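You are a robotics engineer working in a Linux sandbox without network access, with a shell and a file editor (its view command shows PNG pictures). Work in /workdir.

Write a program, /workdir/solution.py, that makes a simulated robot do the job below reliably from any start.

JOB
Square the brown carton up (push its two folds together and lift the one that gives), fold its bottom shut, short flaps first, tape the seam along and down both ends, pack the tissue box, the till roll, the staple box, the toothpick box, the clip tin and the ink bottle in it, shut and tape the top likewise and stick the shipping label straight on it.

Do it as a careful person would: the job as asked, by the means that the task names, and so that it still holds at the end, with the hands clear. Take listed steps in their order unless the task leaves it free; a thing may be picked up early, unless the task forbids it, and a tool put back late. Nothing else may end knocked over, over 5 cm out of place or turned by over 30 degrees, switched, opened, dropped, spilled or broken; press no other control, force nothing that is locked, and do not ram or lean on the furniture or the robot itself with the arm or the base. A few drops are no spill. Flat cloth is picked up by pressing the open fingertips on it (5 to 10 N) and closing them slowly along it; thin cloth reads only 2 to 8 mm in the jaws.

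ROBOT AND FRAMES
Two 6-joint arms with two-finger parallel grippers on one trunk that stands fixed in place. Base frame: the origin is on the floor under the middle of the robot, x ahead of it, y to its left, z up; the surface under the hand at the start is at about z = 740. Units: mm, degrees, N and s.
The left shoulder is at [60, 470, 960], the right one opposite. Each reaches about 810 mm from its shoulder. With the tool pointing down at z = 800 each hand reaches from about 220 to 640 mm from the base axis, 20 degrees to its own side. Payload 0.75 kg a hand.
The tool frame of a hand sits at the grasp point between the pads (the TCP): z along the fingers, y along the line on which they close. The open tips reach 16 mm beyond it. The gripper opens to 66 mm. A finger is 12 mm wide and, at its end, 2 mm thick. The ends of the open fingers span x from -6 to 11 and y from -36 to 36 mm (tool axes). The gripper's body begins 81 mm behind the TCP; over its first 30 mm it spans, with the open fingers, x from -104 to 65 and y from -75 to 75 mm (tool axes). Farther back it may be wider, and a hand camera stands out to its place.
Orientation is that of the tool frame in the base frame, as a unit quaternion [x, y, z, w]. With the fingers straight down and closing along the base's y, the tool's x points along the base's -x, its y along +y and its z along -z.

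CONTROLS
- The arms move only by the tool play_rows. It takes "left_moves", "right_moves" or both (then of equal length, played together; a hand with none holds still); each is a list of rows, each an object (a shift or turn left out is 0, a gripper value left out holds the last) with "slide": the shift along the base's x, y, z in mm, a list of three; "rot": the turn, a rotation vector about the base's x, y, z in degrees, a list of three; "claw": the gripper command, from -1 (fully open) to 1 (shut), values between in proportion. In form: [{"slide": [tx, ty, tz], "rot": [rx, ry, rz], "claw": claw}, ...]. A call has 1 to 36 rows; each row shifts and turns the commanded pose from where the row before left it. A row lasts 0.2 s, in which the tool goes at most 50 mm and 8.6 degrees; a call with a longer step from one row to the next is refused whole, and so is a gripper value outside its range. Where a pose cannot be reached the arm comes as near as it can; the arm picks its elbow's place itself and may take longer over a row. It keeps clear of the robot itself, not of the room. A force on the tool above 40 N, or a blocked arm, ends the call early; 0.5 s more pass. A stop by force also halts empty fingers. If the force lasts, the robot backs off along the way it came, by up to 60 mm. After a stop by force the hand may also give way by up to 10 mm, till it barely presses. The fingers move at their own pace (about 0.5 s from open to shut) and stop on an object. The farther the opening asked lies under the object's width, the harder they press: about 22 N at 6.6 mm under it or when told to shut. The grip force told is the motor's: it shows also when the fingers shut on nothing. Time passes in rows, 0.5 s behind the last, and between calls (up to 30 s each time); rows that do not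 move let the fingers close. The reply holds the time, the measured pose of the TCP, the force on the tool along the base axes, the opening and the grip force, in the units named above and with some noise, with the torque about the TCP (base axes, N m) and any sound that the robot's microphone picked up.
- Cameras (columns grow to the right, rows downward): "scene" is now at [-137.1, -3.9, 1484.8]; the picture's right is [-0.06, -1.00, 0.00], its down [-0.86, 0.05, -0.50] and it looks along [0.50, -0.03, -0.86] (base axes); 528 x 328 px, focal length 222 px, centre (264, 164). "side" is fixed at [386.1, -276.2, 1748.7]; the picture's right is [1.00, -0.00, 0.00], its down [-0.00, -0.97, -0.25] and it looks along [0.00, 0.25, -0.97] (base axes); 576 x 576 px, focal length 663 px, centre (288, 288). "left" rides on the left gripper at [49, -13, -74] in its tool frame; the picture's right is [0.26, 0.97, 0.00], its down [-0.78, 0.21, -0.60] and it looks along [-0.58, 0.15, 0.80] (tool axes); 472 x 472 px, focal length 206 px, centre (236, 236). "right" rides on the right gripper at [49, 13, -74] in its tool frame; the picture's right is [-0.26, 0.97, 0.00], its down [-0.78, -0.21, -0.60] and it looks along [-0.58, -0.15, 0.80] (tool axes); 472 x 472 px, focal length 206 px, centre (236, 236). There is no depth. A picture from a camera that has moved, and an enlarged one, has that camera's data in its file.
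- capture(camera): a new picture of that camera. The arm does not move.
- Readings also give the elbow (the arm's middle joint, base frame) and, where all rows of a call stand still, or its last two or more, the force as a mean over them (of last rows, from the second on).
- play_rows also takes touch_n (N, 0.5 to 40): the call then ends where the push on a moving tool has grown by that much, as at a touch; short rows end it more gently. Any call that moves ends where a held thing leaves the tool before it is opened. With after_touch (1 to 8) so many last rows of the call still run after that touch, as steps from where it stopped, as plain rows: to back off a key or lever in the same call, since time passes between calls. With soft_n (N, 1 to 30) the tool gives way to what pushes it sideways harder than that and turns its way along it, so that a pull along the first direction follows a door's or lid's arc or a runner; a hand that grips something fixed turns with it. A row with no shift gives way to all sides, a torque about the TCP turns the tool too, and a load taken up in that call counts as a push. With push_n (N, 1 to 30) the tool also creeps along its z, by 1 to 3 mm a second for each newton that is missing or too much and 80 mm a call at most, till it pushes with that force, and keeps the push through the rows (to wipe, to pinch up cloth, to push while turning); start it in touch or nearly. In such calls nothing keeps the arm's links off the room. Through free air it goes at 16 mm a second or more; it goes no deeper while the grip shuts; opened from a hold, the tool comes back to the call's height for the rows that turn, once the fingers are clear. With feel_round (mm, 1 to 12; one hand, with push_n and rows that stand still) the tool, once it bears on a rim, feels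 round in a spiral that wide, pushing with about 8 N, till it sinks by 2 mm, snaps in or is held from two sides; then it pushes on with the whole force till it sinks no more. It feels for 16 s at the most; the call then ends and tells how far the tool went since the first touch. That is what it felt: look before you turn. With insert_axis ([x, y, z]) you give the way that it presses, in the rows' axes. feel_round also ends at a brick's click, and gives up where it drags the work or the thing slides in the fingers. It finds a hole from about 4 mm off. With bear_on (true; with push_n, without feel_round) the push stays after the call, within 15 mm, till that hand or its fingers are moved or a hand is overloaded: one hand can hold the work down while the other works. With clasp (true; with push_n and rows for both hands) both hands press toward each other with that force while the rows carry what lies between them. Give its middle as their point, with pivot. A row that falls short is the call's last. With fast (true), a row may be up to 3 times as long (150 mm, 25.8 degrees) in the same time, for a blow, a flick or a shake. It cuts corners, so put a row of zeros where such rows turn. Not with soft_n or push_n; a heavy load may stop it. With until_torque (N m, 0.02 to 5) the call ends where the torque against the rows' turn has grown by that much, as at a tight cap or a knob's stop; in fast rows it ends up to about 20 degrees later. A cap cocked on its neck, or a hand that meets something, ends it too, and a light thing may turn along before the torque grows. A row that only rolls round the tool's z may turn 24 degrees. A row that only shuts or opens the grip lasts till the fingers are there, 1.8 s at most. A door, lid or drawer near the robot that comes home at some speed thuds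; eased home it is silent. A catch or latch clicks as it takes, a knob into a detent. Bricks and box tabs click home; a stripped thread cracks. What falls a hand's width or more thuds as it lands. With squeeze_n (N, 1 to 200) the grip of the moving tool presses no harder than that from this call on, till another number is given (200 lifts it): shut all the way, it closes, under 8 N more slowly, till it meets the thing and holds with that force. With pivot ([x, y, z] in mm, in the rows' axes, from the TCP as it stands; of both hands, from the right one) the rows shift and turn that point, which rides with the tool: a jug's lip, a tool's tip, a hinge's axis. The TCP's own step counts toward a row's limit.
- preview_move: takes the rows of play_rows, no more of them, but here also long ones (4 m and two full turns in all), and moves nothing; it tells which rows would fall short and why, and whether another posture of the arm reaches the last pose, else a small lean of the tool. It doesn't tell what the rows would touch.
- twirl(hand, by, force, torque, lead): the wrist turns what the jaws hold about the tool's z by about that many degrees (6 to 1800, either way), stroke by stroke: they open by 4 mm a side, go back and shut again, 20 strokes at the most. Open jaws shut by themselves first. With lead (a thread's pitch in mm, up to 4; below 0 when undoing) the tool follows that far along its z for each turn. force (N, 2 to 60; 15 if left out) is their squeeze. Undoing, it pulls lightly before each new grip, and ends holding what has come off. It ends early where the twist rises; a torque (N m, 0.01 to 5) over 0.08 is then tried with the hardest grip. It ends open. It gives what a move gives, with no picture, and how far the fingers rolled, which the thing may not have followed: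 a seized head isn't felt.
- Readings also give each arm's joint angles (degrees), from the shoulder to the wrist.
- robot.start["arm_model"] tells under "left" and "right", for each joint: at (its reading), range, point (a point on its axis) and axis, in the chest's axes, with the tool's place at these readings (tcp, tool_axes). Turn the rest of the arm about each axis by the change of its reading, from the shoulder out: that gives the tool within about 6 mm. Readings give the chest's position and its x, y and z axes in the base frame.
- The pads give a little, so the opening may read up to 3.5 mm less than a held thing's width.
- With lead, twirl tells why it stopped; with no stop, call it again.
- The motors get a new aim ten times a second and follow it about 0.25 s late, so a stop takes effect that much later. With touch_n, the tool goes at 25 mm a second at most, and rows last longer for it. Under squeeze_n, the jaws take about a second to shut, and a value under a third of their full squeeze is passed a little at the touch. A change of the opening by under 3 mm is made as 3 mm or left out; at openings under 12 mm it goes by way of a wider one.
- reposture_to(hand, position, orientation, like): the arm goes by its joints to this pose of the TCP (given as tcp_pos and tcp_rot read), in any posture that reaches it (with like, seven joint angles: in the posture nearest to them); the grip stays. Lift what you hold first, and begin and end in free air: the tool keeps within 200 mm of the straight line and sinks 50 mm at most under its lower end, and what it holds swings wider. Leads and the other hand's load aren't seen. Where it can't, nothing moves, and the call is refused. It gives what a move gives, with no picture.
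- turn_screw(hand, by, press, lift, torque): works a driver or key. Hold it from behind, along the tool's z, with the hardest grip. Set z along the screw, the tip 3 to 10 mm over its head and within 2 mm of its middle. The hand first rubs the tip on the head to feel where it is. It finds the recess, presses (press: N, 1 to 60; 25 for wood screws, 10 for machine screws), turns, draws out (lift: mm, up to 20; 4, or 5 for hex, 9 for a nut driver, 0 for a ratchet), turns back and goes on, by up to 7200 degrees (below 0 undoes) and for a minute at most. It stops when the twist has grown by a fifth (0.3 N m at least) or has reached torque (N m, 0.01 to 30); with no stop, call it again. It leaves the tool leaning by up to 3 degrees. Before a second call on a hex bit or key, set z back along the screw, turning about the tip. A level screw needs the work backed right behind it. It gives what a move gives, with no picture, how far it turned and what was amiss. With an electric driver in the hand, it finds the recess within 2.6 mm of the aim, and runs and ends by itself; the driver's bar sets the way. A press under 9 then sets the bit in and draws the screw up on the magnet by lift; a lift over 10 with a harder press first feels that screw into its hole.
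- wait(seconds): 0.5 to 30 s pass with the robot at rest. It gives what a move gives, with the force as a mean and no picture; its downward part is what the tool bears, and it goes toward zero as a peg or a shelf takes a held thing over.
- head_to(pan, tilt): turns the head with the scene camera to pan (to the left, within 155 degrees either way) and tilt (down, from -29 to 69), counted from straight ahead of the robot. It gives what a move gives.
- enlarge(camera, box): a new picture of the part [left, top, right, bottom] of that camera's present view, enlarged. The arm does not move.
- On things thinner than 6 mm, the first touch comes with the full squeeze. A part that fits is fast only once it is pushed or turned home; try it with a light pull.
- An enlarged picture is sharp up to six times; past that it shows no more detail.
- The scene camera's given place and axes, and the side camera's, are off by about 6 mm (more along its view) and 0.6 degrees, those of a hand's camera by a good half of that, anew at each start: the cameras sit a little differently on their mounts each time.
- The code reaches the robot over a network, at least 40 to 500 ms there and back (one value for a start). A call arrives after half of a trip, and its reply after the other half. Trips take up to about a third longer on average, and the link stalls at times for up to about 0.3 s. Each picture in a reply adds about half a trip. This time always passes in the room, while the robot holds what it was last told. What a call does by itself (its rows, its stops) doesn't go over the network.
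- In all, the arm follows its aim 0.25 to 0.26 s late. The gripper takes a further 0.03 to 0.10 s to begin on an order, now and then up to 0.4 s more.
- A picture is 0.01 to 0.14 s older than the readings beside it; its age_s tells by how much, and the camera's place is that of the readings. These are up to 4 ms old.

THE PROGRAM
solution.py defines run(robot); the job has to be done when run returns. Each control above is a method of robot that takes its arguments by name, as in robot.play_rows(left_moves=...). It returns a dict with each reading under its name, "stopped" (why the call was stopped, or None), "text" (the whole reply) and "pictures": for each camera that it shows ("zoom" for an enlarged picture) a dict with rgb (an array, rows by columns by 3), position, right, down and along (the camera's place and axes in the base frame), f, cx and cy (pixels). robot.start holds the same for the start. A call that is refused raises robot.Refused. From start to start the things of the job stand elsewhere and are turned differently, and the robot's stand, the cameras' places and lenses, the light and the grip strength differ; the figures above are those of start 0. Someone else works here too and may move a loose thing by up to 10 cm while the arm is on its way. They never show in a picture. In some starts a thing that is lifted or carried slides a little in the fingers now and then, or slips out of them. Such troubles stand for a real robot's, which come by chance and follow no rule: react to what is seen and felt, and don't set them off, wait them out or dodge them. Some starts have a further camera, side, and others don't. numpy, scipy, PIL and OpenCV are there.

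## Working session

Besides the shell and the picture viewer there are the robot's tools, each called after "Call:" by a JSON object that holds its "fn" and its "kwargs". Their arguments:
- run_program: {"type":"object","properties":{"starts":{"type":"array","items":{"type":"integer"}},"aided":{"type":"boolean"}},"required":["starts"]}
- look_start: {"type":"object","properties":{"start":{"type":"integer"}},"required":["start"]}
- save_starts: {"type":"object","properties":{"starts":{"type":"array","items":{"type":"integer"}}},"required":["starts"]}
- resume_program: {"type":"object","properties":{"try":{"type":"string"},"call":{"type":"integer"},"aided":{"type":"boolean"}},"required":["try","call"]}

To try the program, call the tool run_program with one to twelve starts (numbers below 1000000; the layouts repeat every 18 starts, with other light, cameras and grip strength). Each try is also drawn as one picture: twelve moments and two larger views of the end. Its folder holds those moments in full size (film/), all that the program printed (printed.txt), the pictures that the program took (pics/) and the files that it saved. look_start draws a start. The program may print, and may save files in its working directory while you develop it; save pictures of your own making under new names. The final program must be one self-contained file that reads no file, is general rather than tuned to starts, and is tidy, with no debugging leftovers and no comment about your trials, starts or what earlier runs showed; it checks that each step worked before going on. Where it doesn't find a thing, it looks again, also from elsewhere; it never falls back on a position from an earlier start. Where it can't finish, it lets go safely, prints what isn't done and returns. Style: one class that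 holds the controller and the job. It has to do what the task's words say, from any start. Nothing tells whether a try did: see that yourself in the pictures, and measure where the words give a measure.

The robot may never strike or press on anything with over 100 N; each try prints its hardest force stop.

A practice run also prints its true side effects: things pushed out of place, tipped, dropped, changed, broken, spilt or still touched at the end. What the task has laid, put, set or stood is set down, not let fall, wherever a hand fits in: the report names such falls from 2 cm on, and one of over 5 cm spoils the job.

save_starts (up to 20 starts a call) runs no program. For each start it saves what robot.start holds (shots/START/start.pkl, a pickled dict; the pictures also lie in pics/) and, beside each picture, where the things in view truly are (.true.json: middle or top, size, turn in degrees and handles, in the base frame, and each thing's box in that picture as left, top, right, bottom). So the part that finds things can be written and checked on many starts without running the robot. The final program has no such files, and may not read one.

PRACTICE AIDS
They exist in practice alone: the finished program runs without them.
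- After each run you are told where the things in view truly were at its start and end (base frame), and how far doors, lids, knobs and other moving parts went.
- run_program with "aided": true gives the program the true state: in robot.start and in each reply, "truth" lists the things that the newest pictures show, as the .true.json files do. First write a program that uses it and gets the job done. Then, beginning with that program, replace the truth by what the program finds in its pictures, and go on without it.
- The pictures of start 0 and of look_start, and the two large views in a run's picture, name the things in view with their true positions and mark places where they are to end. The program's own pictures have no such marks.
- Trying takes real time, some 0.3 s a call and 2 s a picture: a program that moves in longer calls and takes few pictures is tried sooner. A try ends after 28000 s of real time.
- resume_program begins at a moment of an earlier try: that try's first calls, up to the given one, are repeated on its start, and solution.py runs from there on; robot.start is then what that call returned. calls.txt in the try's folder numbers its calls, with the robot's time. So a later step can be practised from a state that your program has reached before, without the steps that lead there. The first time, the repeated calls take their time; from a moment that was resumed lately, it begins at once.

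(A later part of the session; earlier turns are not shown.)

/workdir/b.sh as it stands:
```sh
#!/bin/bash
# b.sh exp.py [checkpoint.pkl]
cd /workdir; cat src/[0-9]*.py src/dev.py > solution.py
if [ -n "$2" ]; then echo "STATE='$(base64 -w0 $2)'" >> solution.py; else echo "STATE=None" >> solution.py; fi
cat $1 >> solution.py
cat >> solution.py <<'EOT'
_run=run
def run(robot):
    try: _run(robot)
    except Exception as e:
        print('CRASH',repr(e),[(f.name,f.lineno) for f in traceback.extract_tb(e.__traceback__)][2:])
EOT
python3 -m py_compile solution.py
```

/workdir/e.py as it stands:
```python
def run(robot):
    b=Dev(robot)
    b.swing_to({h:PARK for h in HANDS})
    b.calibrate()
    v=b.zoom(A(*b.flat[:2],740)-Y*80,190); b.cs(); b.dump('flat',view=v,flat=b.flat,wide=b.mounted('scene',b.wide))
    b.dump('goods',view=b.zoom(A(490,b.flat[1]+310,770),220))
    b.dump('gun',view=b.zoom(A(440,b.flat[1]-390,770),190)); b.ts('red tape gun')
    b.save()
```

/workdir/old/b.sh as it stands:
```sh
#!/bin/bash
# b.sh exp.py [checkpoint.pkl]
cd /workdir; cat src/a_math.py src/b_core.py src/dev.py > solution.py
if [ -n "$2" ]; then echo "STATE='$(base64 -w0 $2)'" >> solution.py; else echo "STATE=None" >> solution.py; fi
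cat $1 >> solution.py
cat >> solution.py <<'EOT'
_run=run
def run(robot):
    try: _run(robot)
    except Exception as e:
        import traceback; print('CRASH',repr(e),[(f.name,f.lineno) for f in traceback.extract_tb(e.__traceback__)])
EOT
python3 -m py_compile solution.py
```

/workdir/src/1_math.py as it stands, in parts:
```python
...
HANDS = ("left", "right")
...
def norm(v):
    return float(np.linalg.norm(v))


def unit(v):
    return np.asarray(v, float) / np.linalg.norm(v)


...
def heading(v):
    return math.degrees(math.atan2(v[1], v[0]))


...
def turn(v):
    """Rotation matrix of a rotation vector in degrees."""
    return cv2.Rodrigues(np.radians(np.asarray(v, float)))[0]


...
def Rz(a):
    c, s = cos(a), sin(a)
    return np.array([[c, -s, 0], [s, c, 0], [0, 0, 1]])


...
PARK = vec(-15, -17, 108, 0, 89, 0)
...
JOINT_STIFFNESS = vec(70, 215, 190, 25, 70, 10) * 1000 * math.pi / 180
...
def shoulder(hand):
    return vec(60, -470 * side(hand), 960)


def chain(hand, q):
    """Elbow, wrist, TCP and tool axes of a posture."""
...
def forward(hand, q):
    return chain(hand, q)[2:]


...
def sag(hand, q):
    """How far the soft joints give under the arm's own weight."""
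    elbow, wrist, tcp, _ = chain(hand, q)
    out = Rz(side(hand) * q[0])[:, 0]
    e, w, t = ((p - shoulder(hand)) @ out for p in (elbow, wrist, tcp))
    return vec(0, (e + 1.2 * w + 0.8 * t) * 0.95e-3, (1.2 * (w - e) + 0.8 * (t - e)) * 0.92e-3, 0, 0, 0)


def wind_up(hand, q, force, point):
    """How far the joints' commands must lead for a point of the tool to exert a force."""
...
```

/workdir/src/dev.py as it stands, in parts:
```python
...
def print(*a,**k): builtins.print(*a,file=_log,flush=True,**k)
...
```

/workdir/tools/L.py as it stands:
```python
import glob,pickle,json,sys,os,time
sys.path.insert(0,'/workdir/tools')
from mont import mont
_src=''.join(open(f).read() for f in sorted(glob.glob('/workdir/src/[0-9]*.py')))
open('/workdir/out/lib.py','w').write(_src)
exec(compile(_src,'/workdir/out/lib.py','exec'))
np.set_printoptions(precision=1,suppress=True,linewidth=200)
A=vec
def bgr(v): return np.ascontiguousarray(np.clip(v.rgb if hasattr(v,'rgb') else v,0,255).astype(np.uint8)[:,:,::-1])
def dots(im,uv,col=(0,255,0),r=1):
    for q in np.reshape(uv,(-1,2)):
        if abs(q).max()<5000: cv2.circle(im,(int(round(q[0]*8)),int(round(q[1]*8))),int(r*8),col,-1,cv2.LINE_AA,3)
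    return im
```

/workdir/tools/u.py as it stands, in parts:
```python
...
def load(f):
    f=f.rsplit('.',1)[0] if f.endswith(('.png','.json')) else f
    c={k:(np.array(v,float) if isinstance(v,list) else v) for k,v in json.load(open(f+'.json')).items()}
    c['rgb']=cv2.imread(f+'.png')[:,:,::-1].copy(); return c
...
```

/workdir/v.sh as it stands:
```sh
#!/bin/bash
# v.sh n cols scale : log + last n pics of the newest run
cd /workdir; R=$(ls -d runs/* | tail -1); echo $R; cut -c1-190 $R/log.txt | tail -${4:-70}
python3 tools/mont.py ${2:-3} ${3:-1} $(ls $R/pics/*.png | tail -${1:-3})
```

View /workdir/out/m.png

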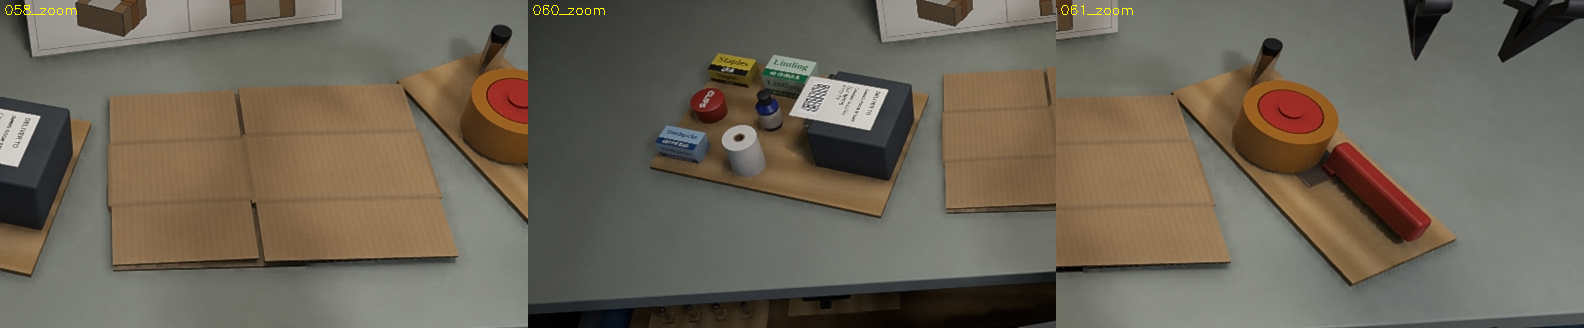

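```bash
cd /workdir && python3 - <<'E'
s=open('b.sh').read()
s=s.replace("""][2:])
EOT""","""][2:])
    robot.enlarge(camera='scene',box=[0,0,16,10])
EOT""")
open('b.sh','w').write(s)
s=open('v.sh').read()
s=s.replace("$(ls $R/pics/*.png | tail -${1:-3})","$(ls $R/pics/*.png | sort -V | head -n -1 | tail -${1:-3})")
open('v.sh','w').write(s)
E
./b.sh e.py
```

```text
(no output)
```

Call:
{"fn": "run_program", "kwargs": {"starts": [0,3,4,5,9,11,16], "aided": true}}

```text
start 0: the program ran to its end; ended at 120 s after 53 calls; force stops 0; side effects: none; picture: runs/051_start0/film.png
truly, at the start (base frame, mm): brown carton middle [420.0, -77.0, 742.0], turned -102.0 degrees; tissue box middle [375.0, 215.0, 768.0], turned 78.0 degrees; brown carton inside top [376.0, -68.0, 823.0], turned -102.0 degrees; till roll middle [528.0, 184.0, 776.0], turned -12.0 degrees; staple box middle [355.0, 120.0, 761.0], turned 78.0 degrees; toothpick box middle [508.0, 88.0, 763.0], turned 78.0 degrees; clip tin middle [432.0, 104.0, 762.0], turned -12.0 degrees; ink bottle middle [451.0, 199.0, 779.0], turned -12.0 degrees; shipping label middle [474.0, 312.0, 823.0], turned -12.0 degrees; goods board middle [458.0, 233.0, 744.0], turned -12.0 degrees; label feeder middle [479.0, 337.0, 785.0], turned -12.0 degrees; brown carton left bottom flap middle [340.0, -34.0, 748.0], turned to 0.0 degrees (shut 90.0, open 0.0); brown carton front bottom flap middle [331.0, -58.0, 742.0], turned to 0.0 degrees (shut 90.0, open 0.0); brown carton back bottom flap middle [297.0, -214.0, 751.0], turned to 0.0 degrees (shut 90.0, open 0.0); brown carton left wall middle [425.0, -52.0, 748.0], turned to 2.0 degrees (shut 90.0, open 0.0); brown carton back wall middle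 [386.0, -233.0, 751.0], turned to 178.0 degrees (shut 90.0, open 0.0)
truly, at the end (base frame, mm): tissue box middle [375.0, 215.0, 768.0], turned 78.0 degrees; brown carton inside top [376.0, -68.0, 823.0], turned -102.0 degrees; till roll middle [528.0, 184.0, 776.0], turned -12.0 degrees; staple box middle [355.0, 120.0, 761.0], turned 78.0 degrees; toothpick box middle [508.0, 88.0, 763.0], turned 78.0 degrees; clip tin middle [432.0, 104.0, 762.0], turned -12.0 degrees; ink bottle middle [451.0, 199.0, 779.0], turned -12.0 degrees; shipping label middle [474.0, 312.0, 823.0], turned -12.0 degrees; red tape gun middle [381.0, -464.0, 777.0], turned 5.0 degrees; tape gun board middle [383.0, -467.0, 744.0], turned -85.0 degrees; label feeder middle [479.0, 337.0, 785.0], turned -12.0 degrees; brown carton right wall middle [381.0, -258.0, 745.0], turned to 2.0 degrees (shut 90.0, open 0.0); brown carton right top flap middle [467.0, -276.0, 745.0], turned to -0.0 degrees (shut 90.0, open 0.0); brown carton back wall middle [386.0, -233.0, 751.0], turned to 178.0 degrees (shut 90.0, open 0.0); brown carton back top flap middle [476.0, -252.0, 751.0], turned to 0.0 degrees (shut 90.0, open 0.0)
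truly, parts that move: brown carton left bottom flap turns from 90 (shut) to 0 (open) degrees: 0 at the start, 0 to 0 on the way, 0 at the end; brown carton front bottom flap turns from 90 (shut) to 0 (open) degrees: 0 at the start, 0 to 0 on the way, 0 at the end; brown carton back bottom flap turns from 90 (shut) to 0 (open) degrees: 0 at the start, 0 to 0 on the way, 0 at the end; brown carton left wall turns from 90 (shut) to 0 (open) degrees: 2 at the start, 2 to 2 on the way, 2 at the end; brown carton back wall turns from 90 (shut) to 0 (open) degrees: 178 at the start, 178 to 178 on the way, 178 at the end; brown carton back top flap turns from 90 (shut) to 0 (open) degrees: 0 at the start, 0 to 0 on the way, 0 at the end; brown carton right bottom flap turns from 90 (shut) to 0 (open) degrees: -0 at the start, -0 to -0 on the way, -0 at the end; brown carton left top flap turns from 90 (shut) to 0 (open) degrees: 0 at the start, 0 to 0 on the way, 0 at the end

start 3: the program ran to its end; ended at 108 s after 50 calls; force stops 0; side effects: none; picture: runs/051_start3/film.png
truly, at the start (base frame, mm): tissue box middle [451.0, 301.0, 768.0], turned -5.0 degrees; brown carton inside top [417.0, -31.0, 823.0], turned -90.0 degrees; till roll middle [438.0, 145.0, 776.0], turned -95.0 degrees; staple box middle [354.0, 308.0, 761.0], turned -5.0 degrees; toothpick box middle [341.0, 153.0, 763.0], turned -5.0 degrees; clip tin middle [348.0, 231.0, 762.0], turned -95.0 degrees; ink bottle middle [444.0, 223.0, 779.0], turned -95.0 degrees; shipping label middle [559.0, 213.0, 823.0], turned -95.0 degrees; brown carton left bottom flap middle [374.0, -6.0, 748.0], turned to 0.0 degrees (shut 90.0, open 0.0); brown carton front bottom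 flap middle [370.0, -31.0, 742.0], turned to 0.0 degrees (shut 90.0, open 0.0); brown carton back bottom flap middle [370.0, -191.0, 751.0], turned to 0.0 degrees (shut 90.0, open 0.0); brown carton left wall middle [462.0, -6.0, 748.0], turned to 2.0 degrees (shut 90.0, open 0.0); goods board middle [479.0, 220.0, 744.0], turned -95.0 degrees; brown carton back wall middle [462.0, -191.0, 751.0], turned to 178.0 degrees (shut 90.0, open 0.0); label feeder middle [585.0, 211.0, 785.0], turned -95.0 degrees; brown carton left top flap middle [549.0, -7.0, 748.0], turned to 0.0 degrees (shut 90.0, open 0.0)
truly, at the end (base frame, mm): tissue box middle [451.0, 301.0, 768.0], turned -5.0 degrees; brown carton inside top [417.0, -31.0, 823.0], turned -90.0 degrees; till roll middle [438.0, 145.0, 776.0], turned -95.0 degrees; staple box middle [354.0, 308.0, 761.0], turned -5.0 degrees; toothpick box middle [341.0, 153.0, 763.0], turned -5.0 degrees; clip tin middle [348.0, 231.0, 762.0], turned -95.0 degrees; ink bottle middle [444.0, 223.0, 779.0], turned -95.0 degrees; shipping label middle [559.0, 213.0, 823.0], turned -95.0 degrees; red tape gun middle [498.0, -374.0, 777.0], turned -2.0 degrees; tape gun board middle [500.0, -378.0, 744.0], turned -92.0 degrees
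truly, parts that move: brown carton left bottom flap turns from 90 (shut) to 0 (open) degrees: 0 at the start, 0 to 0 on the way, 0 at the end; brown carton front bottom flap turns from 90 (shut) to 0 (open) degrees: 0 at the start, 0 to 0 on the way, 0 at the end; brown carton back bottom flap turns from 90 (shut) to 0 (open) degrees: 0 at the start, 0 to 0 on the way, 0 at the end; brown carton left wall turns from 90 (shut) to 0 (open) degrees: 2 at the start, 2 to 2 on the way, 2 at the end; brown carton back wall turns from 90 (shut) to 0 (open) degrees: 178 at the start, 178 to 178 on the way, 178 at the end; brown carton left top flap turns from 90 (shut) to 0 (open) degrees: 0 at the start, 0 to 0 on the way, 0 at the end; brown carton front top flap turns from 90 (shut) to 0 (open) degrees: 0 at the start, 0 to 0 on the way, 0 at the end; brown carton right bottom flap turns from 90 (shut) to 0 (open) degrees: -0 at the start, -0 to -0 on the way, -0 at the end

start 4: the program ran to its end; ended at 97 s after 50 calls; force stops 0; side effects: none; picture: runs/051_start4/film.png
truly, at the start (base frame, mm): brown carton middle [517.0, -65.0, 742.0], turned -78.0 degrees; tissue box middle [396.0, 193.0, 768.0], turned 96.0 degrees; brown carton inside top [474.0, -75.0, 823.0], turned -78.0 degrees; till roll middle [551.0, 209.0, 776.0], turned 6.0 degrees; staple box middle [406.0, 97.0, 761.0], turned 96.0 degrees; toothpick box middle [561.0, 112.0, 763.0], turned 96.0 degrees; clip tin middle [483.0, 105.0, 762.0], turned 6.0 degrees; ink bottle middle [474.0, 201.0, 779.0], turned 6.0 degrees; shipping label middle [462.0, 315.0, 823.0], turned 6.0 degrees; label feeder middle [460.0, 341.0, 785.0], turned 6.0 degrees; goods board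 middle [470.0, 236.0, 744.0], turned 6.0 degrees; brown carton left bottom flap middle [426.0, -60.0, 748.0], turned to 0.0 degrees (shut 90.0, open 0.0); brown carton front bottom flap middle [428.0, -85.0, 742.0], turned to 0.0 degrees (shut 90.0, open 0.0); brown carton left wall middle [512.0, -41.0, 748.0], turned to 2.0 degrees (shut 90.0, open 0.0); brown carton back bottom flap middle [462.0, -241.0, 751.0], turned to 0.0 degrees (shut 90.0, open 0.0); brown carton back wall middle [552.0, -221.0, 751.0], turned to 178.0 degrees (shut 90.0, open 0.0)
truly, at the end (base frame, mm): tissue box middle [396.0, 193.0, 768.0], turned 96.0 degrees; brown carton inside top [474.0, -75.0, 823.0], turned -78.0 degrees; till roll middle [551.0, 209.0, 776.0], turned 6.0 degrees; staple box middle [406.0, 97.0, 761.0], turned 96.0 degrees; toothpick box middle [561.0, 112.0, 763.0], turned 96.0 degrees; clip tin middle [483.0, 105.0, 762.0], turned 6.0 degrees; ink bottle middle [474.0, 201.0, 779.0], turned 6.0 degrees; shipping label middle [462.0, 315.0, 823.0], turned 6.0 degrees; label feeder middle [460.0, 341.0, 785.0], turned 6.0 degrees; red tape gun middle [584.0, -450.0, 777.0], turned 4.0 degrees; tape gun board middle [586.0, -453.0, 744.0], turned -86.0 degrees; brown carton right bottom flap middle [472.0, -265.0, 745.0], turned to -0.0 degrees (shut 90.0, open 0.0); brown carton back bottom flap middle [462.0, -241.0, 751.0], turned to 0.0 degrees (shut 90.0, open 0.0)
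truly, parts that move: brown carton left bottom flap turns from 90 (shut) to 0 (open) degrees: 0 at the start, 0 to 0 on the way, 0 at the end; brown carton front bottom flap turns from 90 (shut) to 0 (open) degrees: 0 at the start, 0 to 0 on the way, 0 at the end; brown carton left wall turns from 90 (shut) to 0 (open) degrees: 2 at the start, 2 to 2 on the way, 2 at the end; brown carton back bottom flap turns from 90 (shut) to 0 (open) degrees: 0 at the start, 0 to 0 on the way, 0 at the end; brown carton back wall turns from 90 (shut) to 0 (open) degrees: 178 at the start, 178 to 178 on the way, 178 at the end; brown carton right bottom flap turns from 90 (shut) to 0 (open) degrees: -0 at the start, -0 to -0 on the way, -0 at the end; brown carton left top flap turns from 90 (shut) to 0 (open) degrees: 0 at the start, 0 to 0 on the way, 0 at the end; brown carton front top flap turns from 90 (shut) to 0 (open) degrees: 0 at the start, 0 to 0 on the way, 0 at the end

start 5: the program ran to its end; ended at 101 s after 50 calls; force stops 0; side effects: none; picture: runs/051_start5/film.png
truly, at the start (base frame, mm): tissue box middle [482.0, 43.0, 768.0], turned -178.0 degrees; brown carton inside top [445.0, -181.0, 823.0], turned -91.0 degrees; till roll middle [477.0, 199.0, 776.0], turned 92.0 degrees; staple box middle [579.0, 46.0, 761.0], turned -178.0 degrees; toothpick box middle [574.0, 202.0, 763.0], turned -178.0 degrees; clip tin middle [576.0, 124.0, 762.0], turned 92.0 degrees; ink bottle middle [479.0, 121.0, 779.0], turned 92.0 degrees; shipping label middle [365.0, 117.0, 823.0], turned 92.0 degrees; label feeder middle [339.0, 116.0, 785.0], turned 92.0 degrees; goods board middle [445.0, 119.0, 744.0], turned 92.0 degrees;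 brown carton left bottom flap middle [402.0, -156.0, 748.0], turned to 0.0 degrees (shut 90.0, open 0.0); brown carton front bottom flap middle [398.0, -181.0, 742.0], turned to 0.0 degrees (shut 90.0, open 0.0); brown carton left wall middle [489.0, -156.0, 748.0], turned to 2.0 degrees (shut 90.0, open 0.0); brown carton back bottom flap middle [396.0, -341.0, 751.0], turned to 0.0 degrees (shut 90.0, open 0.0)
truly, at the end (base frame, mm): tissue box middle [482.0, 43.0, 768.0], turned -178.0 degrees; brown carton inside top [445.0, -181.0, 823.0], turned -91.0 degrees; till roll middle [477.0, 199.0, 776.0], turned 92.0 degrees; staple box middle [579.0, 46.0, 761.0], turned -178.0 degrees; toothpick box middle [574.0, 202.0, 763.0], turned -178.0 degrees; clip tin middle [576.0, 124.0, 762.0], turned 92.0 degrees; ink bottle middle [479.0, 121.0, 779.0], turned 92.0 degrees; shipping label middle [365.0, 117.0, 823.0], turned 92.0 degrees; red tape gun middle [421.0, -595.0, 777.0], turned 4.0 degrees; tape gun board middle [423.0, -598.0, 744.0], turned -86.0 degrees; brown carton back bottom flap middle [396.0, -341.0, 751.0], turned to 0.0 degrees (shut 90.0, open 0.0); brown carton back wall middle [488.0, -341.0, 751.0], turned to 178.0 degrees (shut 90.0, open 0.0); brown carton back top flap middle [579.0, -342.0, 751.0], turned to 0.0 degrees (shut 90.0, open 0.0)
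truly, parts that move: brown carton left bottom flap turns from 90 (shut) to 0 (open) degrees: 0 at the start, 0 to 0 on the way, 0 at the end; brown carton front bottom flap turns from 90 (shut) to 0 (open) degrees: 0 at the start, 0 to 0 on the way, 0 at the end; brown carton left wall turns from 90 (shut) to 0 (open) degrees: 2 at the start, 2 to 2 on the way, 2 at the end; brown carton back bottom flap turns from 90 (shut) to 0 (open) degrees: 0 at the start, 0 to 0 on the way, 0 at the end; brown carton back wall turns from 90 (shut) to 0 (open) degrees: 178 at the start, 178 to 178 on the way, 178 at the end; brown carton right bottom flap turns from 90 (shut) to 0 (open) degrees: -0 at the start, -0 to -0 on the way, -0 at the end; brown carton left top flap turns from 90 (shut) to 0 (open) degrees: 0 at the start, 0 to 0 on the way, 0 at the end; brown carton front top flap turns from 90 (shut) to 0 (open) degrees: 0 at the start, 0 to 0 on the way, 0 at the end

start 9: the program ran to its end; ended at 105 s after 50 calls; force stops 0; side effects: none; picture: runs/051_start9/film.png
truly, at the start (base frame, mm): tissue box middle [557.0, 157.0, 768.0], turned -172.0 degrees; brown carton inside top [406.0, -89.0, 823.0], turned -72.0 degrees; till roll middle [536.0, 312.0, 776.0], turned 98.0 degrees; staple box middle [653.0, 170.0, 761.0], turned -172.0 degrees; toothpick box middle [632.0, 325.0, 763.0], turned -172.0 degrees; clip tin middle [642.0, 247.0, 762.0], turned 98.0 degrees; ink bottle middle [546.0, 234.0, 779.0], turned 98.0 degrees; shipping label middle [432.0, 219.0, 823.0], turned 98.0 degrees; brown carton left bottom flap middle [357.0, -79.0, 748.0], turned to 0.0 degrees (shut 90.0, open 0.0); brown carton front bottom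 flap middle [362.0, -104.0, 742.0], turned to 0.0 degrees (shut 90.0, open 0.0); brown carton left wall middle [440.0, -51.0, 748.0], turned to 2.0 degrees (shut 90.0, open 0.0); brown carton back bottom flap middle [412.0, -256.0, 751.0], turned to 0.0 degrees (shut 90.0, open 0.0); brown carton back wall middle [499.0, -227.0, 751.0], turned to 178.0 degrees (shut 90.0, open 0.0); brown carton left top flap middle [523.0, -24.0, 748.0], turned to 0.0 degrees (shut 90.0, open 0.0); brown carton front top flap middle [535.0, -46.0, 742.0], turned to 0.0 degrees (shut 90.0, open 0.0); brown carton back top flap middle [585.0, -198.0, 751.0], turned to 0.0 degrees (shut 90.0, open 0.0)
truly, at the end (base frame, mm): tissue box middle [557.0, 157.0, 768.0], turned -172.0 degrees; brown carton inside top [406.0, -89.0, 823.0], turned -72.0 degrees; till roll middle [536.0, 312.0, 776.0], turned 98.0 degrees; staple box middle [653.0, 170.0, 761.0], turned -172.0 degrees; toothpick box middle [632.0, 325.0, 763.0], turned -172.0 degrees; clip tin middle [642.0, 247.0, 762.0], turned 98.0 degrees; ink bottle middle [546.0, 234.0, 779.0], turned 98.0 degrees; shipping label middle [432.0, 219.0, 823.0], turned 98.0 degrees; red tape gun middle [421.0, -472.0, 777.0], turned -2.0 degrees; tape gun board middle [423.0, -476.0, 744.0], turned -92.0 degrees; brown carton right bottom flap middle [424.0, -278.0, 745.0], turned to -0.0 degrees (shut 90.0, open 0.0); brown carton back bottom flap middle [412.0, -256.0, 751.0], turned to 0.0 degrees (shut 90.0, open 0.0); label feeder middle [407.0, 216.0, 785.0], turned 98.0 degrees
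truly, parts that move: brown carton left bottom flap turns from 90 (shut) to 0 (open) degrees: 0 at the start, 0 to 0 on the way, 0 at the end; brown carton front bottom flap turns from 90 (shut) to 0 (open) degrees: 0 at the start, 0 to 0 on the way, 0 at the end; brown carton left wall turns from 90 (shut) to 0 (open) degrees: 2 at the start, 2 to 2 on the way, 2 at the end; brown carton back bottom flap turns from 90 (shut) to 0 (open) degrees: 0 at the start, 0 to 0 on the way, 0 at the end; brown carton back wall turns from 90 (shut) to 0 (open) degrees: 178 at the start, 178 to 178 on the way, 178 at the end; brown carton left top flap turns from 90 (shut) to 0 (open) degrees: 0 at the start, 0 to 0 on the way, 0 at the end; brown carton front top flap turns from 90 (shut) to 0 (open) degrees: 0 at the start, 0 to 0 on the way, 0 at the end; brown carton back top flap turns from 90 (shut) to 0 (open) degrees: 0 at the start, 0 to 0 on the way, 0 at the end

start 11: the program ran to its end; ended at 80 s after 50 calls; force stops 0; side effects: none; picture: runs/051_start11/film.png
truly, at the start (base frame, mm): brown carton middle [515.0, -139.0, 742.0], turned -98.0 degrees; tissue box middle [579.0, 96.0, 768.0], turned -159.0 degrees; brown carton inside top [471.0, -133.0, 823.0], turned -98.0 degrees; till roll middle [523.0, 242.0, 776.0], turned 111.0 degrees; staple box middle [670.0, 131.0, 761.0], turned -159.0 degrees; toothpick box middle [614.0, 276.0, 763.0], turned -159.0 degrees; clip tin middle [642.0, 204.0, 762.0], turned 111.0 degrees; ink bottle middle [551.0, 169.0, 779.0], turned 111.0 degrees; shipping label middle [444.0, 128.0, 823.0], turned 111.0 degrees; label feeder middle [420.0, 119.0, 785.0], turned 111.0 degrees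; goods board middle [518.0, 156.0, 744.0], turned 111.0 degrees; brown carton left bottom flap middle [432.0, -103.0, 748.0], turned to 0.0 degrees (shut 90.0, open 0.0); brown carton front bottom flap middle [425.0, -127.0, 742.0], turned to 0.0 degrees (shut 90.0, open 0.0); brown carton back bottom flap middle [403.0, -286.0, 751.0], turned to 0.0 degrees (shut 90.0, open 0.0); brown carton left wall middle [519.0, -115.0, 748.0], turned to 2.0 degrees (shut 90.0, open 0.0); brown carton back wall middle [494.0, -298.0, 751.0], turned to 178.0 degrees (shut 90.0, open 0.0)
truly, at the end (base frame, mm): tissue box middle [579.0, 96.0, 768.0], turned -159.0 degrees; brown carton inside top [471.0, -133.0, 823.0], turned -98.0 degrees; till roll middle [523.0, 242.0, 776.0], turned 111.0 degrees; staple box middle [670.0, 131.0, 761.0], turned -159.0 degrees; toothpick box middle [614.0, 276.0, 763.0], turned -159.0 degrees; clip tin middle [642.0, 204.0, 762.0], turned 111.0 degrees; ink bottle middle [551.0, 169.0, 779.0], turned 111.0 degrees; shipping label middle [444.0, 128.0, 823.0], turned 111.0 degrees; red tape gun middle [456.0, -548.0, 777.0], turned 0.0 degrees; tape gun board middle [458.0, -551.0, 744.0], turned -90.0 degrees; brown carton right bottom flap middle [404.0, -311.0, 745.0], turned to -0.0 degrees (shut 90.0, open 0.0); brown carton back bottom flap middle [403.0, -286.0, 751.0], turned to 0.0 degrees (shut 90.0, open 0.0); brown carton right wall middle [490.0, -323.0, 745.0], turned to 2.0 degrees (shut 90.0, open 0.0); brown carton back wall middle [494.0, -298.0, 751.0], turned to 178.0 degrees (shut 90.0, open 0.0)
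truly, parts that move: brown carton left bottom flap turns from 90 (shut) to 0 (open) degrees: 0 at the start, 0 to 0 on the way, 0 at the end; brown carton front bottom flap turns from 90 (shut) to 0 (open) degrees: 0 at the start, 0 to 0 on the way, 0 at the end; brown carton back bottom flap turns from 90 (shut) to 0 (open) degrees: 0 at the start, 0 to 0 on the way, 0 at the end; brown carton left wall turns from 90 (shut) to 0 (open) degrees: 2 at the start, 2 to 2 on the way, 2 at the end; brown carton back wall turns from 90 (shut) to 0 (open) degrees: 178 at the start, 178 to 178 on the way, 178 at the end; brown carton right bottom flap turns from 90 (shut) to 0 (open) degrees: -0 at the start, -0 to -0 on the way, -0 at the end; brown carton left top flap turns from 90 (shut) to 0 (open) degrees: 0 at the start, 0 to 0 on the way, 0 at the end; brown carton front top flap turns from 90 (shut) to 0 (open) degrees: 0 at the start, 0 to 0 on the way, 0 at the end

start 16: the program ran to its end; ended at 97 s after 51 calls; force stops 0; side effects: none; picture: runs/051_start16/film.png
truly, at the start (base frame, mm): tissue box middle [549.0, 166.0, 768.0], turned -105.0 degrees; brown carton inside top [495.0, -169.0, 823.0], turned -109.0 degrees; till roll middle [398.0, 206.0, 776.0], turned 165.0 degrees; staple box middle [574.0, 259.0, 761.0], turned -105.0 degrees; toothpick box middle [423.0, 300.0, 763.0], turned -105.0 degrees; clip tin middle [499.0, 279.0, 762.0], turned 165.0 degrees; ink bottle middle [473.0, 186.0, 779.0], turned 165.0 degrees; shipping label middle [443.0, 75.0, 823.0], turned 165.0 degrees; brown carton left bottom flap middle [463.0, -131.0, 748.0], turned to 0.0 degrees (shut 90.0, open 0.0); brown carton front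 bottom flap middle [451.0, -154.0, 742.0], turned to 0.0 degrees (shut 90.0, open 0.0); label feeder middle [437.0, 50.0, 785.0], turned 165.0 degrees; brown carton back bottom flap middle [400.0, -306.0, 751.0], turned to 0.0 degrees (shut 90.0, open 0.0); brown carton left wall middle [545.0, -159.0, 748.0], turned to 2.0 degrees (shut 90.0, open 0.0); goods board middle [464.0, 152.0, 744.0], turned 165.0 degrees; brown carton back wall middle [487.0, -335.0, 751.0], turned to 178.0 degrees (shut 90.0, open 0.0); brown carton left top flap middle [628.0, -187.0, 748.0], turned to 0.0 degrees (shut 90.0, open 0.0)
truly, at the end (base frame, mm): tissue box middle [549.0, 166.0, 768.0], turned -105.0 degrees; brown carton inside top [495.0, -169.0, 823.0], turned -109.0 degrees; till roll middle [398.0, 206.0, 776.0], turned 165.0 degrees; staple box middle [574.0, 259.0, 761.0], turned -105.0 degrees; toothpick box middle [423.0, 300.0, 763.0], turned -105.0 degrees; clip tin middle [499.0, 279.0, 762.0], turned 165.0 degrees; ink bottle middle [473.0, 186.0, 779.0], turned 165.0 degrees; shipping label middle [443.0, 75.0, 823.0], turned 165.0 degrees; red tape gun middle [528.0, -565.0, 777.0], turned 11.0 degrees; tape gun board middle [530.0, -568.0, 744.0], turned -79.0 degrees; brown carton right bottom flap middle [396.0, -331.0, 745.0], turned to -0.0 degrees (shut 90.0, open 0.0); brown carton back bottom flap middle [400.0, -306.0, 751.0], turned to 0.0 degrees (shut 90.0, open 0.0); brown carton right wall middle [479.0, -359.0, 745.0], turned to 2.0 degrees (shut 90.0, open 0.0); brown carton back wall middle [487.0, -335.0, 751.0], turned to 178.0 degrees (shut 90.0, open 0.0); brown carton back top flap middle [573.0, -364.0, 751.0], turned to 0.0 degrees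 (shut 90.0, open 0.0)
truly, parts that move: brown carton left bottom flap turns from 90 (shut) to 0 (open) degrees: 0 at the start, 0 to 0 on the way, 0 at the end; brown carton front bottom flap turns from 90 (shut) to 0 (open) degrees: 0 at the start, 0 to 0 on the way, 0 at the end; brown carton back bottom flap turns from 90 (shut) to 0 (open) degrees: 0 at the start, 0 to 0 on the way, 0 at the end; brown carton left wall turns from 90 (shut) to 0 (open) degrees: 2 at the start, 2 to 2 on the way, 2 at the end; brown carton back wall turns from 90 (shut) to 0 (open) degrees: 178 at the start, 178 to 178 on the way, 178 at the end; brown carton left top flap turns from 90 (shut) to 0 (open) degrees: 0 at the start, 0 to 0 on the way, 0 at the end; brown carton back top flap turns from 90 (shut) to 0 (open) degrees: 0 at the start, 0 to 0 on the way, 0 at the end; brown carton right bottom flap turns from 90 (shut) to 0 (open) degrees: -0 at the start, -0 to -0 on the way, -0 at the end
```

```bash
cd /workdir; for d in runs/051*; do echo $d; head -2 $d/log.txt | cut -c1-200; grep CRASH $d/log.txt; done; ls runs/051_start0
```

```text
runs/051_start0
   [45] right hand out of reach, approached as far as the arm can: row 9 (row 9: the arm would meet the robot's body; short by 16.0 mm and 3.0 degrees)
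views 21 flat [ 415.9  -76.4 -102.3] zero {'left': array([-0. , -0.1,  0.2, -0.1,  1.1, -2.8]), 'right': array([-0.3, -0.2,  0.3,  0.6,  0.9,  3.3])} scene [-3.1  5.4 -1.   1.   0.6  0.1]
runs/051_start11
views 21 flat [ 517.2 -140.4  -97.3] zero {'left': array([-0.4,  0.3, -0.6,  1.8, -0.4,  3.4]), 'right': array([ 0.9,  0.3,  0.1, -2.3, -1.6,  1.2])} scene [-0.3 -4.8 -2.  -0.4  0.4  0.1]
       [ 515 -139  742] yaw=-98 tilt=0 Bb=0 Bw=178 Rb=-0 
runs/051_start16
views 21 flat [ 535.2 -175.9 -107.4] zero {'left': array([-1.4, -0.2,  0.1,  2.3,  2.9, -0.9]), 'right': array([ 1.6, -0.2,  0.4, -2.2, -1.1,  0.6])} scene [ 1.3 -2.9 -4.2  0.3  0.2  0.8]
       [ 538 -183  742] yaw=-109 tilt=0 Bb=0 Bw=178 Rb=-0 Rt=-0 Rw=2 
runs/051_start3
views 21 flat [460.3 -36.1 -90.7] zero {'left': array([-1.3, -0.5,  0.6,  5.2, -1.4,  2. ]), 'right': array([-0.4, -0.4,  0.8, -0.5,  0.8,  2.8])} scene [10.3 -3.  -3.9 -0.1  0.4 -0.3]
       [462 -32 742] yaw=-90 tilt=0 
runs/051_start4
views 21 flat [514.2 -67.4 -78. ] zero {'left': array([ 0.9, -0. ,  0. , -1.6, -0.1,  2.6]), 'right': array([-1.2,  0.3, -0.3,  2.6,  1.7,  1.2])} scene [ 4.4 -1.4 -5.5  0.2 -0.2 -0.9]
       [517 -65 742] yaw=-78 tilt=0 Bb=0 Rb=-0 
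runs/051_start5
views 21 flat [ 485.6 -181.1  -90.2] zero {'left': array([-0.9, -0.4,  0.4,  2.2,  1.2, -1.7]), 'right': array([ 0.6,  0.3,  0. , -0.8,  0. ,  0.2])} scene [-2.6 -2.8 -0.4 -0.4  0.3  0.5]
       [ 489 -182  742] yaw=-91 tilt=0 Bb=0 Bw=178 Rb=-0 Rt=-0 Rw=2 
runs/051_start9
views 21 flat [448.  -74.9 -71.7] zero {'left': array([-0.4, -1. ,  1.4,  0.5, -0.4,  2.3]), 'right': array([-0.5,  0. ,  0.3,  1.7, -1. ,  1.6])} scene [ 1.9  2.2  4.5 -0.8  0.2  0.5]
       [448 -75 742] yaw=-72 tilt=0 Bb=0 Rb=-0 
calls.txt
ck_52.pkl
d_0049_cal.pkl
d_0050_flat.pkl
d_0051_goods.pkl
d_0052_gun.pkl
film
film.png
log.txt
pics
printed.txt
solution.py
```

```bash
cd /workdir && sed -i "s/robot.enlarge(camera='scene',box=\[0,0,16,10\])/robot.head_to(pan=120,tilt=-20)/" b.sh && sed -i 's/ | head -n -1//' v.sh && cat > tools/cal3.py <<'E'
exec(open('/workdir/tools/L.py').read())
D=[]
for f in sorted(glob.glob('runs/05[01]_*/d_*_cal.pkl')):
    d=pickle.load(open(f,'rb')); t=d['known']['brown carton']; ax=d['known']['brown carton left wall']; w=d['known']['brown carton back wall']
    yaw=heading(A(*w['pivot'])-A(*ax['pivot']))
    d['true']=A(*t['centre'][:2],(yaw+t['yaw'])/2); D.append(d)
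def tq(h,q):
    return wind_up(h,q,-Z*8,A(-10,0,-120))*JOINT_STIFFNESS/1000
def model(h,q,g):
    t=tq(h,q); s=sag(h,q)
    return A(0,g[0]*s[1]+g[7],g[1]*s[2]+g[8],g[2]*t[3]+g[3]*np.tanh(t[3]/.1),g[4]*t[4]+g[5]*np.tanh(t[4]/.1),g[6]*np.tanh(t[5]/.02))
def res(d,x,g,pr=1):
    out=[x/np.r_[[50]*3,[5]*3,[.5]*3,([1.2,1,1,2.5,2,2.5]+[3]*3+[.3]*3)*2]]; piv=A(*d['place'][:2],740)
    M={'scene':x[3:9],'left':d['mount']['left']+x[15:21],'right':d['mount']['right']+x[27:]}; z={'left':x[9:15],'right':x[21:27]}
    for k,(c,q,v,(seen,cov)) in enumerate(d['sightings']):
        if k not in d: d[k]=np.linalg.cholesky(np.linalg.inv(cov+np.diag(A(.7,.7,.7,.2,.2,.2)**2)*(c!='scene'))).T
        if c=='scene': p,R=v[1]+M[c][:3],turn(M[c][3:])@v[2]
        else:
            p,R=forward(c,q+z[c]+model(c,q,g)); p,R=p+R@M[c][:3],R@turn(M[c][3:])
        out.append(d[k]@np.r_[p-(piv+A(*x[:2],0)+Rz(x[2])@(seen[0]-piv)),cv2.Rodrigues(R@(Rz(x[2])@seen[1]).T)[0].ravel()*57.3])
    return np.concatenate(out)
def solve(free):
    g=np.zeros(9); xs=[np.zeros(33) for d in D]
    for it in range(3):
        H=np.eye(9)*.1; b=-g*.1; keep=[]
        for d,x in zip(D,xs):
            r=res(d,x,g); w=(1+(r/2)**2)**-.25
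            J=np.array([res(d,x+e*.01,g)-r for e in np.eye(33)]).T*100*w[:,None]; G=np.array([(res(d,x,g+e*.01)-r) if i in free else r*0 for i,e in enumerate(np.eye(9))]).T*100*w[:,None]
            P=np.linalg.pinv(J); Gr=G-J@P@G; H+=Gr.T@Gr; b-=Gr.T@(r*w); keep.append((P,G,r*w))
        dg=np.linalg.solve(H,b); g+=dg
        for x,(P,G,r) in zip(xs,keep): x-=P@(r+G@dg)
    print(free,np.round(g,2).tolist(),'rms',[round(float(res(d,x,g)[33:].std()),2) for d,x in zip(D,xs)])
    print('   ',*[d['place']+x[:3]-d['true'] for d,x in zip(D,xs)])
    return g,xs
if __name__=='__main__':
  for free in ([],[0,1],[3],[0,1,2,4],[0,1,2,3,4,5,6],list(range(9))): solve(free)
E
python3 tools/cal3.py
```

```text
[] [0.0, 0.0, 0.0, 0.0, 0.0, 0.0, 0.0, 0.0, 0.0] rms [0.52, 0.81, 0.77, 0.81, 0.76, 0.85, 0.92, 0.74]
    [-1.   3.6  0.4] [-4.   0.7 -0.2] [ 2.2 -1.3  0.5] [-2.8  6.9  1.4] [-1.7 -4.2 -0.7] [-2.8 -2.3 -0.2] [-3.4  0.8  0.5] [ 0.1 -0.   0.2]
[0, 1] [0.03, -0.45, 0.0, 0.0, 0.0, 0.0, 0.0, 0.0, 0.0] rms [0.52, 0.8, 0.77, 0.81, 0.75, 0.84, 0.92, 0.73]
    [-1.   3.5  0.4] [-4.2  0.6 -0.2] [ 2.1 -1.5  0.5] [-2.9  6.8  1.3] [-1.9 -4.2 -0.7] [-2.9 -2.4 -0.2] [-3.5  0.7  0.5] [-0.  -0.1  0.2]
[3] [0.0, 0.0, 0.0, -0.07, 0.0, 0.0, 0.0, 0.0, 0.0] rms [0.52, 0.79, 0.78, 0.8, 0.74, 0.84, 0.92, 0.73]
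    [-0.9  3.9  0.4] [-4.   0.9 -0.2] [ 2.3 -1.3  0.5] [-2.7  7.2  1.4] [-1.5 -4.2 -0.7] [-2.7 -2.1 -0.2] [-3.3  0.9  0.6] [ 0.3 -0.   0.2]
[0, 1, 2, 4] [0.01, -0.33, -0.26, 0.0, -0.26, 0.0, 0.0, 0.0, 0.0] rms [0.51, 0.77, 0.78, 0.8, 0.72, 0.82, 0.92, 0.72]
    [-0.8  3.8  0.4] [-4.1  0.6 -0.2] [ 2.2 -1.4  0.5] [-2.7  7.   1.3] [-1.5 -4.2 -0.7] [-2.6 -2.3 -0.2] [-3.3  0.8  0.6] [ 0.3 -0.2  0.2]
[0, 1, 2, 3, 4, 5, 6] [0.01, -0.3, -0.02, -0.09, -0.64, 0.1, -0.06, 0.0, 0.0] rms [0.52, 0.76, 0.77, 0.79, 0.73, 0.81, 0.91, 0.71]
    [-0.8  4.1  0.4] [-4.1  0.9 -0.2] [ 2.1 -1.2  0.5] [-2.7  7.3  1.4] [-1.6 -4.1 -0.7] [-2.7 -2.3 -0.2] [-3.4  0.9  0.6] [ 0.3 -0.   0.2]
[0, 1, 2, 3, 4, 5, 6, 7, 8] [0.01, -0.53, -0.03, -0.08, -0.58, 0.09, -0.07, -0.04, 0.46] rms [0.52, 0.76, 0.77, 0.79, 0.73, 0.81, 0.91, 0.71]
    [-0.9  4.1  0.4] [-4.1  0.9 -0.2] [ 2.1 -1.2  0.5] [-2.8  7.2  1.4] [-1.6 -4.  -0.7] [-2.8 -2.3 -0.2] [-3.4  0.9  0.6] [ 0.2 -0.1  0.2]
```

```bash
cd /workdir && cat > tools/cal4.py <<'E'
__name__='x'; exec(open('/workdir/tools/cal3.py').read())
EX={'base':[4]*3,'tilt':[.5]*2,'gain':[1.]*6,'back':[.3]*6,'rot':[2.]*3,'len':[3.]*2,'grav':[.4]*4,'flex':[.5]*4}
def res2(d,x,ex,raw=False):
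    n=sum(len(EX[e]) for e in ex); pri=np.r_[[50]*3,[5]*3,[.5]*3,([1.2,1,1,2.5,2,2.5]+[3]*3+[.3]*3)*2,sum((EX[e] for e in ex),[])*2]
    out=[x/pri]; piv=A(*d['place'][:2],740); o=[]
    M={'scene':x[3:9],'left':d['mount']['left']+x[15:21],'right':d['mount']['right']+x[27:33]}; z={'left':x[9:15],'right':x[21:27]}; prev={h:PARK for h in HANDS}
    for k,(c,q,v,(seen,cov)) in enumerate(d['sightings']):
        if k not in d: d[k]=np.linalg.cholesky(np.linalg.inv(cov+np.diag(A(.7,.7,.7,.2,.2,.2)**2)*(c!='scene'))).T
        if c=='scene': p,R=v[1]+M[c][:3],turn(M[c][3:])@v[2]
        else:
            y=list(x[33+n*(c=='right'):]); E={e:np.array([y.pop(0) for _ in EX[e]]) if e in ex else np.zeros(len(EX[e])) for e in list(ex)+[e for e in EX if e not in ex]}
            qq=q+z[c]+E['gain']*(q-A(40,20,80,0,70,0))/100+E['back']*np.tanh(q-prev[c]); prev[c]=q
            if 'grav' in ex or 'flex' in ex: t=tq(c,q); qq[2:]+=E['grav']*np.tanh(t/.03)[2:]; qq[1:5]+=E['flex']*(t/A(1,4,3,.6,.6,1))[1:5]
            e,w,p,R=chain(c,qq); p=p+unit(e-shoulder(c))*E['len'][0]+unit(w-e)*E['len'][1]
            T=turn(np.r_[E['tilt'],0]); p,R=shoulder(c)+T@(p-shoulder(c))+E['base'],T@R
            p,R=p+R@M[c][:3],R@turn(E['rot'])@turn(M[c][3:])
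        r=np.r_[p-(piv+A(*x[:2],0)+Rz(x[2])@(seen[0]-piv)),cv2.Rodrigues(R@(Rz(x[2])@seen[1]).T)[0].ravel()*57.3]
        out.append(d[k]@r); o.append((c,q,r,norm(out[-1])))
    return o if raw else np.concatenate(out)
def fit2(d,ex):
    x=np.zeros(33+2*sum(len(EX[e]) for e in ex))
    for it in range(2):
        r=res2(d,x,ex); w=(1+(r/2)**2)**-.25 if it else r*0+1
        J=np.array([res2(d,x+e*.01,ex)-r for e in np.eye(len(x))]).T*100*w[:,None]; x-=np.linalg.lstsq(J,r*w,rcond=None)[0]
    return x
for ex in [()]+[(e,) for e in EX]:
    xs=[fit2(d,ex) for d in D]; print(ex,[int((res2(d,x,ex)**2).sum()) for d,x in zip(D,xs)])
d=D[6]
for c,q,r,n in res2(d,fit2(d,()),(),True)[1:]: print(c[0],q.round().astype(int),r,round(n,1))
E
python3 tools/cal4.py
```

```text
() [51, 101, 90, 110, 96, 105, 119, 97]
('base',) [46, 96, 80, 106, 90, 84, 104, 88]
('tilt',) [45, 67, 54, 80, 83, 67, 66, 82]
('gain',) [47, 85, 86, 104, 83, 89, 92, 81]
('back',) [47, 80, 85, 96, 76, 81, 93, 79]
('rot',) [49, 97, 86, 100, 92, 103, 116, 95]
('len',) [48, 97, 80, 104, 90, 90, 104, 93]
('grav',) [50, 91, 87, 104, 91, 96, 102, 93]
('flex',) [49, 90, 88, 106, 88, 96, 103, 90]
l [  68   42   70  -63   20 -125] [-0.   0.9 -0.5 -0.1  0.1  0.2] 1.3
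l [  49   41   65   11   32 -118] [-0.6 -0.7  2.   0.6 -0.4  0.1] 3.0
l [  79   54   38  -56   59 -109] [-1.6  1.3 -4.4 -0.3  0.  -0. ] 3.5
l [ 71  25  82 -48  44 -49] [-1.6 -0.1 -1.4 -0.  -0.3  0.1] 0.9
l [ 57  41  39  -1  80 -31] [-1.7 -1.5  0.6  0.2 -0.3  0.1] 1.7
l [53 27 74 25 53  6] [-1.3 -2.1  0.7  0.5 -0.2 -0.1] 2.2
l [44 20 96 85 33 43] [-0.6 -1.2  2.1  0.4 -0.2  0.1] 1.7
l [32 55 48 74 65 57] [ 1.2 -1.3  4.4  0.5  0.1  0.3] 3.8
l [ 61  42  66  18  21 101] [-1.5 -0.7 -0.4  0.1  0.3  0. ] 2.3
l [ 48  49  40  36  48 117] [-1.5 -0.6  1.2  0.3 -0.3  0.2] 1.7
r [ -12   19   86   23   81 -122] [ 2.5 -0.3  1.8 -0.1  0.3 -0.1] 2.3
r [  -7  -28  132   17   53 -114] [ 0.4  1.   2.3 -0.1  0.2 -0.1] 1.3
r [  28    8  111  -18   42 -111] [-2.1  1.2  0.1 -0.2 -0.2 -0.1] 1.6
r [ 43 -20 147 -81  24 -87] [-1.5  5.5 -1.1 -0.9 -0.3 -0.3] 2.8
r [ 61  15 109 -50  75 -35] [-0.   1.4 -0.7 -0.6 -0.3  0.2] 2.4
r [22 29 70 10 92 19] [-3.9  2.2 -0.5 -0.5 -0.9  0. ] 2.9
r [  2   1 136  84  36  43] [ 0.5  3.2  1.3 -0.4 -0.   0.2] 2.2
r [-33  14 103  60  90  59] [ 3.4  0.9  3.7 -0.2  0.2 -0.4] 3.0
r [ 26  -9 125  16  30 106] [ 0.4  2.  -0.4 -0.2  0.1 -0.2] 1.5
r [-27 -37 158  72  41 130] [-1.5  0.7  1.4 -0.1  0.1 -0.2] 1.4
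```

```bash
cd /workdir && python3 - <<'E'
s=open('tools/cal4.py').read().split("for ex in [()]")[0]
exec(s)
for ex in [('tilt',),('tilt','back'),('tilt','base'),('tilt','gain'),('tilt','flex')]:
    xs=[fit2(d,ex) for d in D]; print(ex,[int((res2(d,x,ex)**2).sum()) for d,x in zip(D,xs)])
    if len(ex)==1 or 'back' in ex:
        for d,x in zip(D,xs): print('  ',d['place']+x[:3]-d['true'],np.round(x[33:],2).tolist())
E
```

```text
('tilt',) [45, 67, 54, 80, 83, 67, 66, 82]
   [-0.8  3.3  0.4] [-0.0, -0.09, 0.28, -0.0]
   [-2.9  0.3 -0.2] [-0.44, 0.06, 0.62, -0.02]
   [ 3.8 -2.   0.2] [-0.49, 0.75, 0.37, 0.13]
   [-0.8  4.6  1. ] [-0.57, 0.66, 0.42, -0.13]
   [-0.9 -3.8 -0.7] [-0.34, 0.16, 0.47, -0.1]
   [-1.2 -2.1 -0.2] [-0.28, 0.5, 0.74, -0.05]
   [-2.2  0.9  0.3] [-1.05, 0.4, 0.29, 0.48]
   [0.9 0.1 0.3] [-0.24, -0.02, 0.55, 0.06]
('tilt', 'back') [43, 57, 50, 65, 66, 51, 48, 66]
   [-0.7  3.5  0.4] [0.01, -0.07, -0.03, 0.0, 0.0, 0.04, 0.03, 0.03, 0.25, 0.07, 0.03, 0.01, 0.04, 0.06, 0.04, 0.06]
   [-3.1  0.9 -0.2] [-0.17, 0.26, -0.03, -0.01, -0.01, 0.14, 0.1, -0.06, 0.54, 0.01, -0.01, 0.04, 0.09, 0.07, 0.02, -0.01]
   [ 3.6 -2.3  0.2] [-0.51, 0.74, -0.01, -0.01, 0.02, 0.06, 0.04, 0.06, 0.36, 0.19, 0.03, 0.0, -0.02, 0.05, 0.05, 0.08]
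   [-0.7  4.2  0.9] [-0.5, 0.78, 0.03, 0.07, 0.13, 0.14, 0.09, 0.1, 0.44, 0.03, -0.01, 0.01, -0.06, 0.18, 0.01, 0.03]
   [-1.8 -3.2 -0.7] [-0.25, 0.26, 0.01, 0.09, 0.09, 0.15, 0.08, 0.07, 0.41, 0.02, 0.04, 0.09, 0.12, 0.14, 0.09, 0.01]
   [-1.6 -2.8 -0.3] [-0.23, 0.56, -0.0, -0.03, -0.0, 0.17, 0.03, -0.03, 0.6, 0.2, 0.03, 0.09, 0.1, 0.17, 0.12, -0.02]
   [-2.8  0.8  0.3] [-0.89, 0.41, -0.02, 0.03, 0.05, 0.17, 0.09, 0.02, 0.29, 0.55, 0.04, 0.08, 0.04, 0.14, 0.11, 0.03]
   [0.8 0.1 0.3] [-0.16, 0.15, 0.03, 0.05, 0.09, 0.14, 0.14, -0.04, 0.48, 0.11, -0.04, 0.07, 0.12, 0.19, 0.16, 0.19]
('tilt', 'base') [38, 65, 51, 78, 80, 58, 64, 72]
('tilt', 'gain') [42, 60, 50, 73, 73, 56, 53, 68]
('tilt', 'flex') [44, 65, 53, 79, 78, 65, 61, 78]
```

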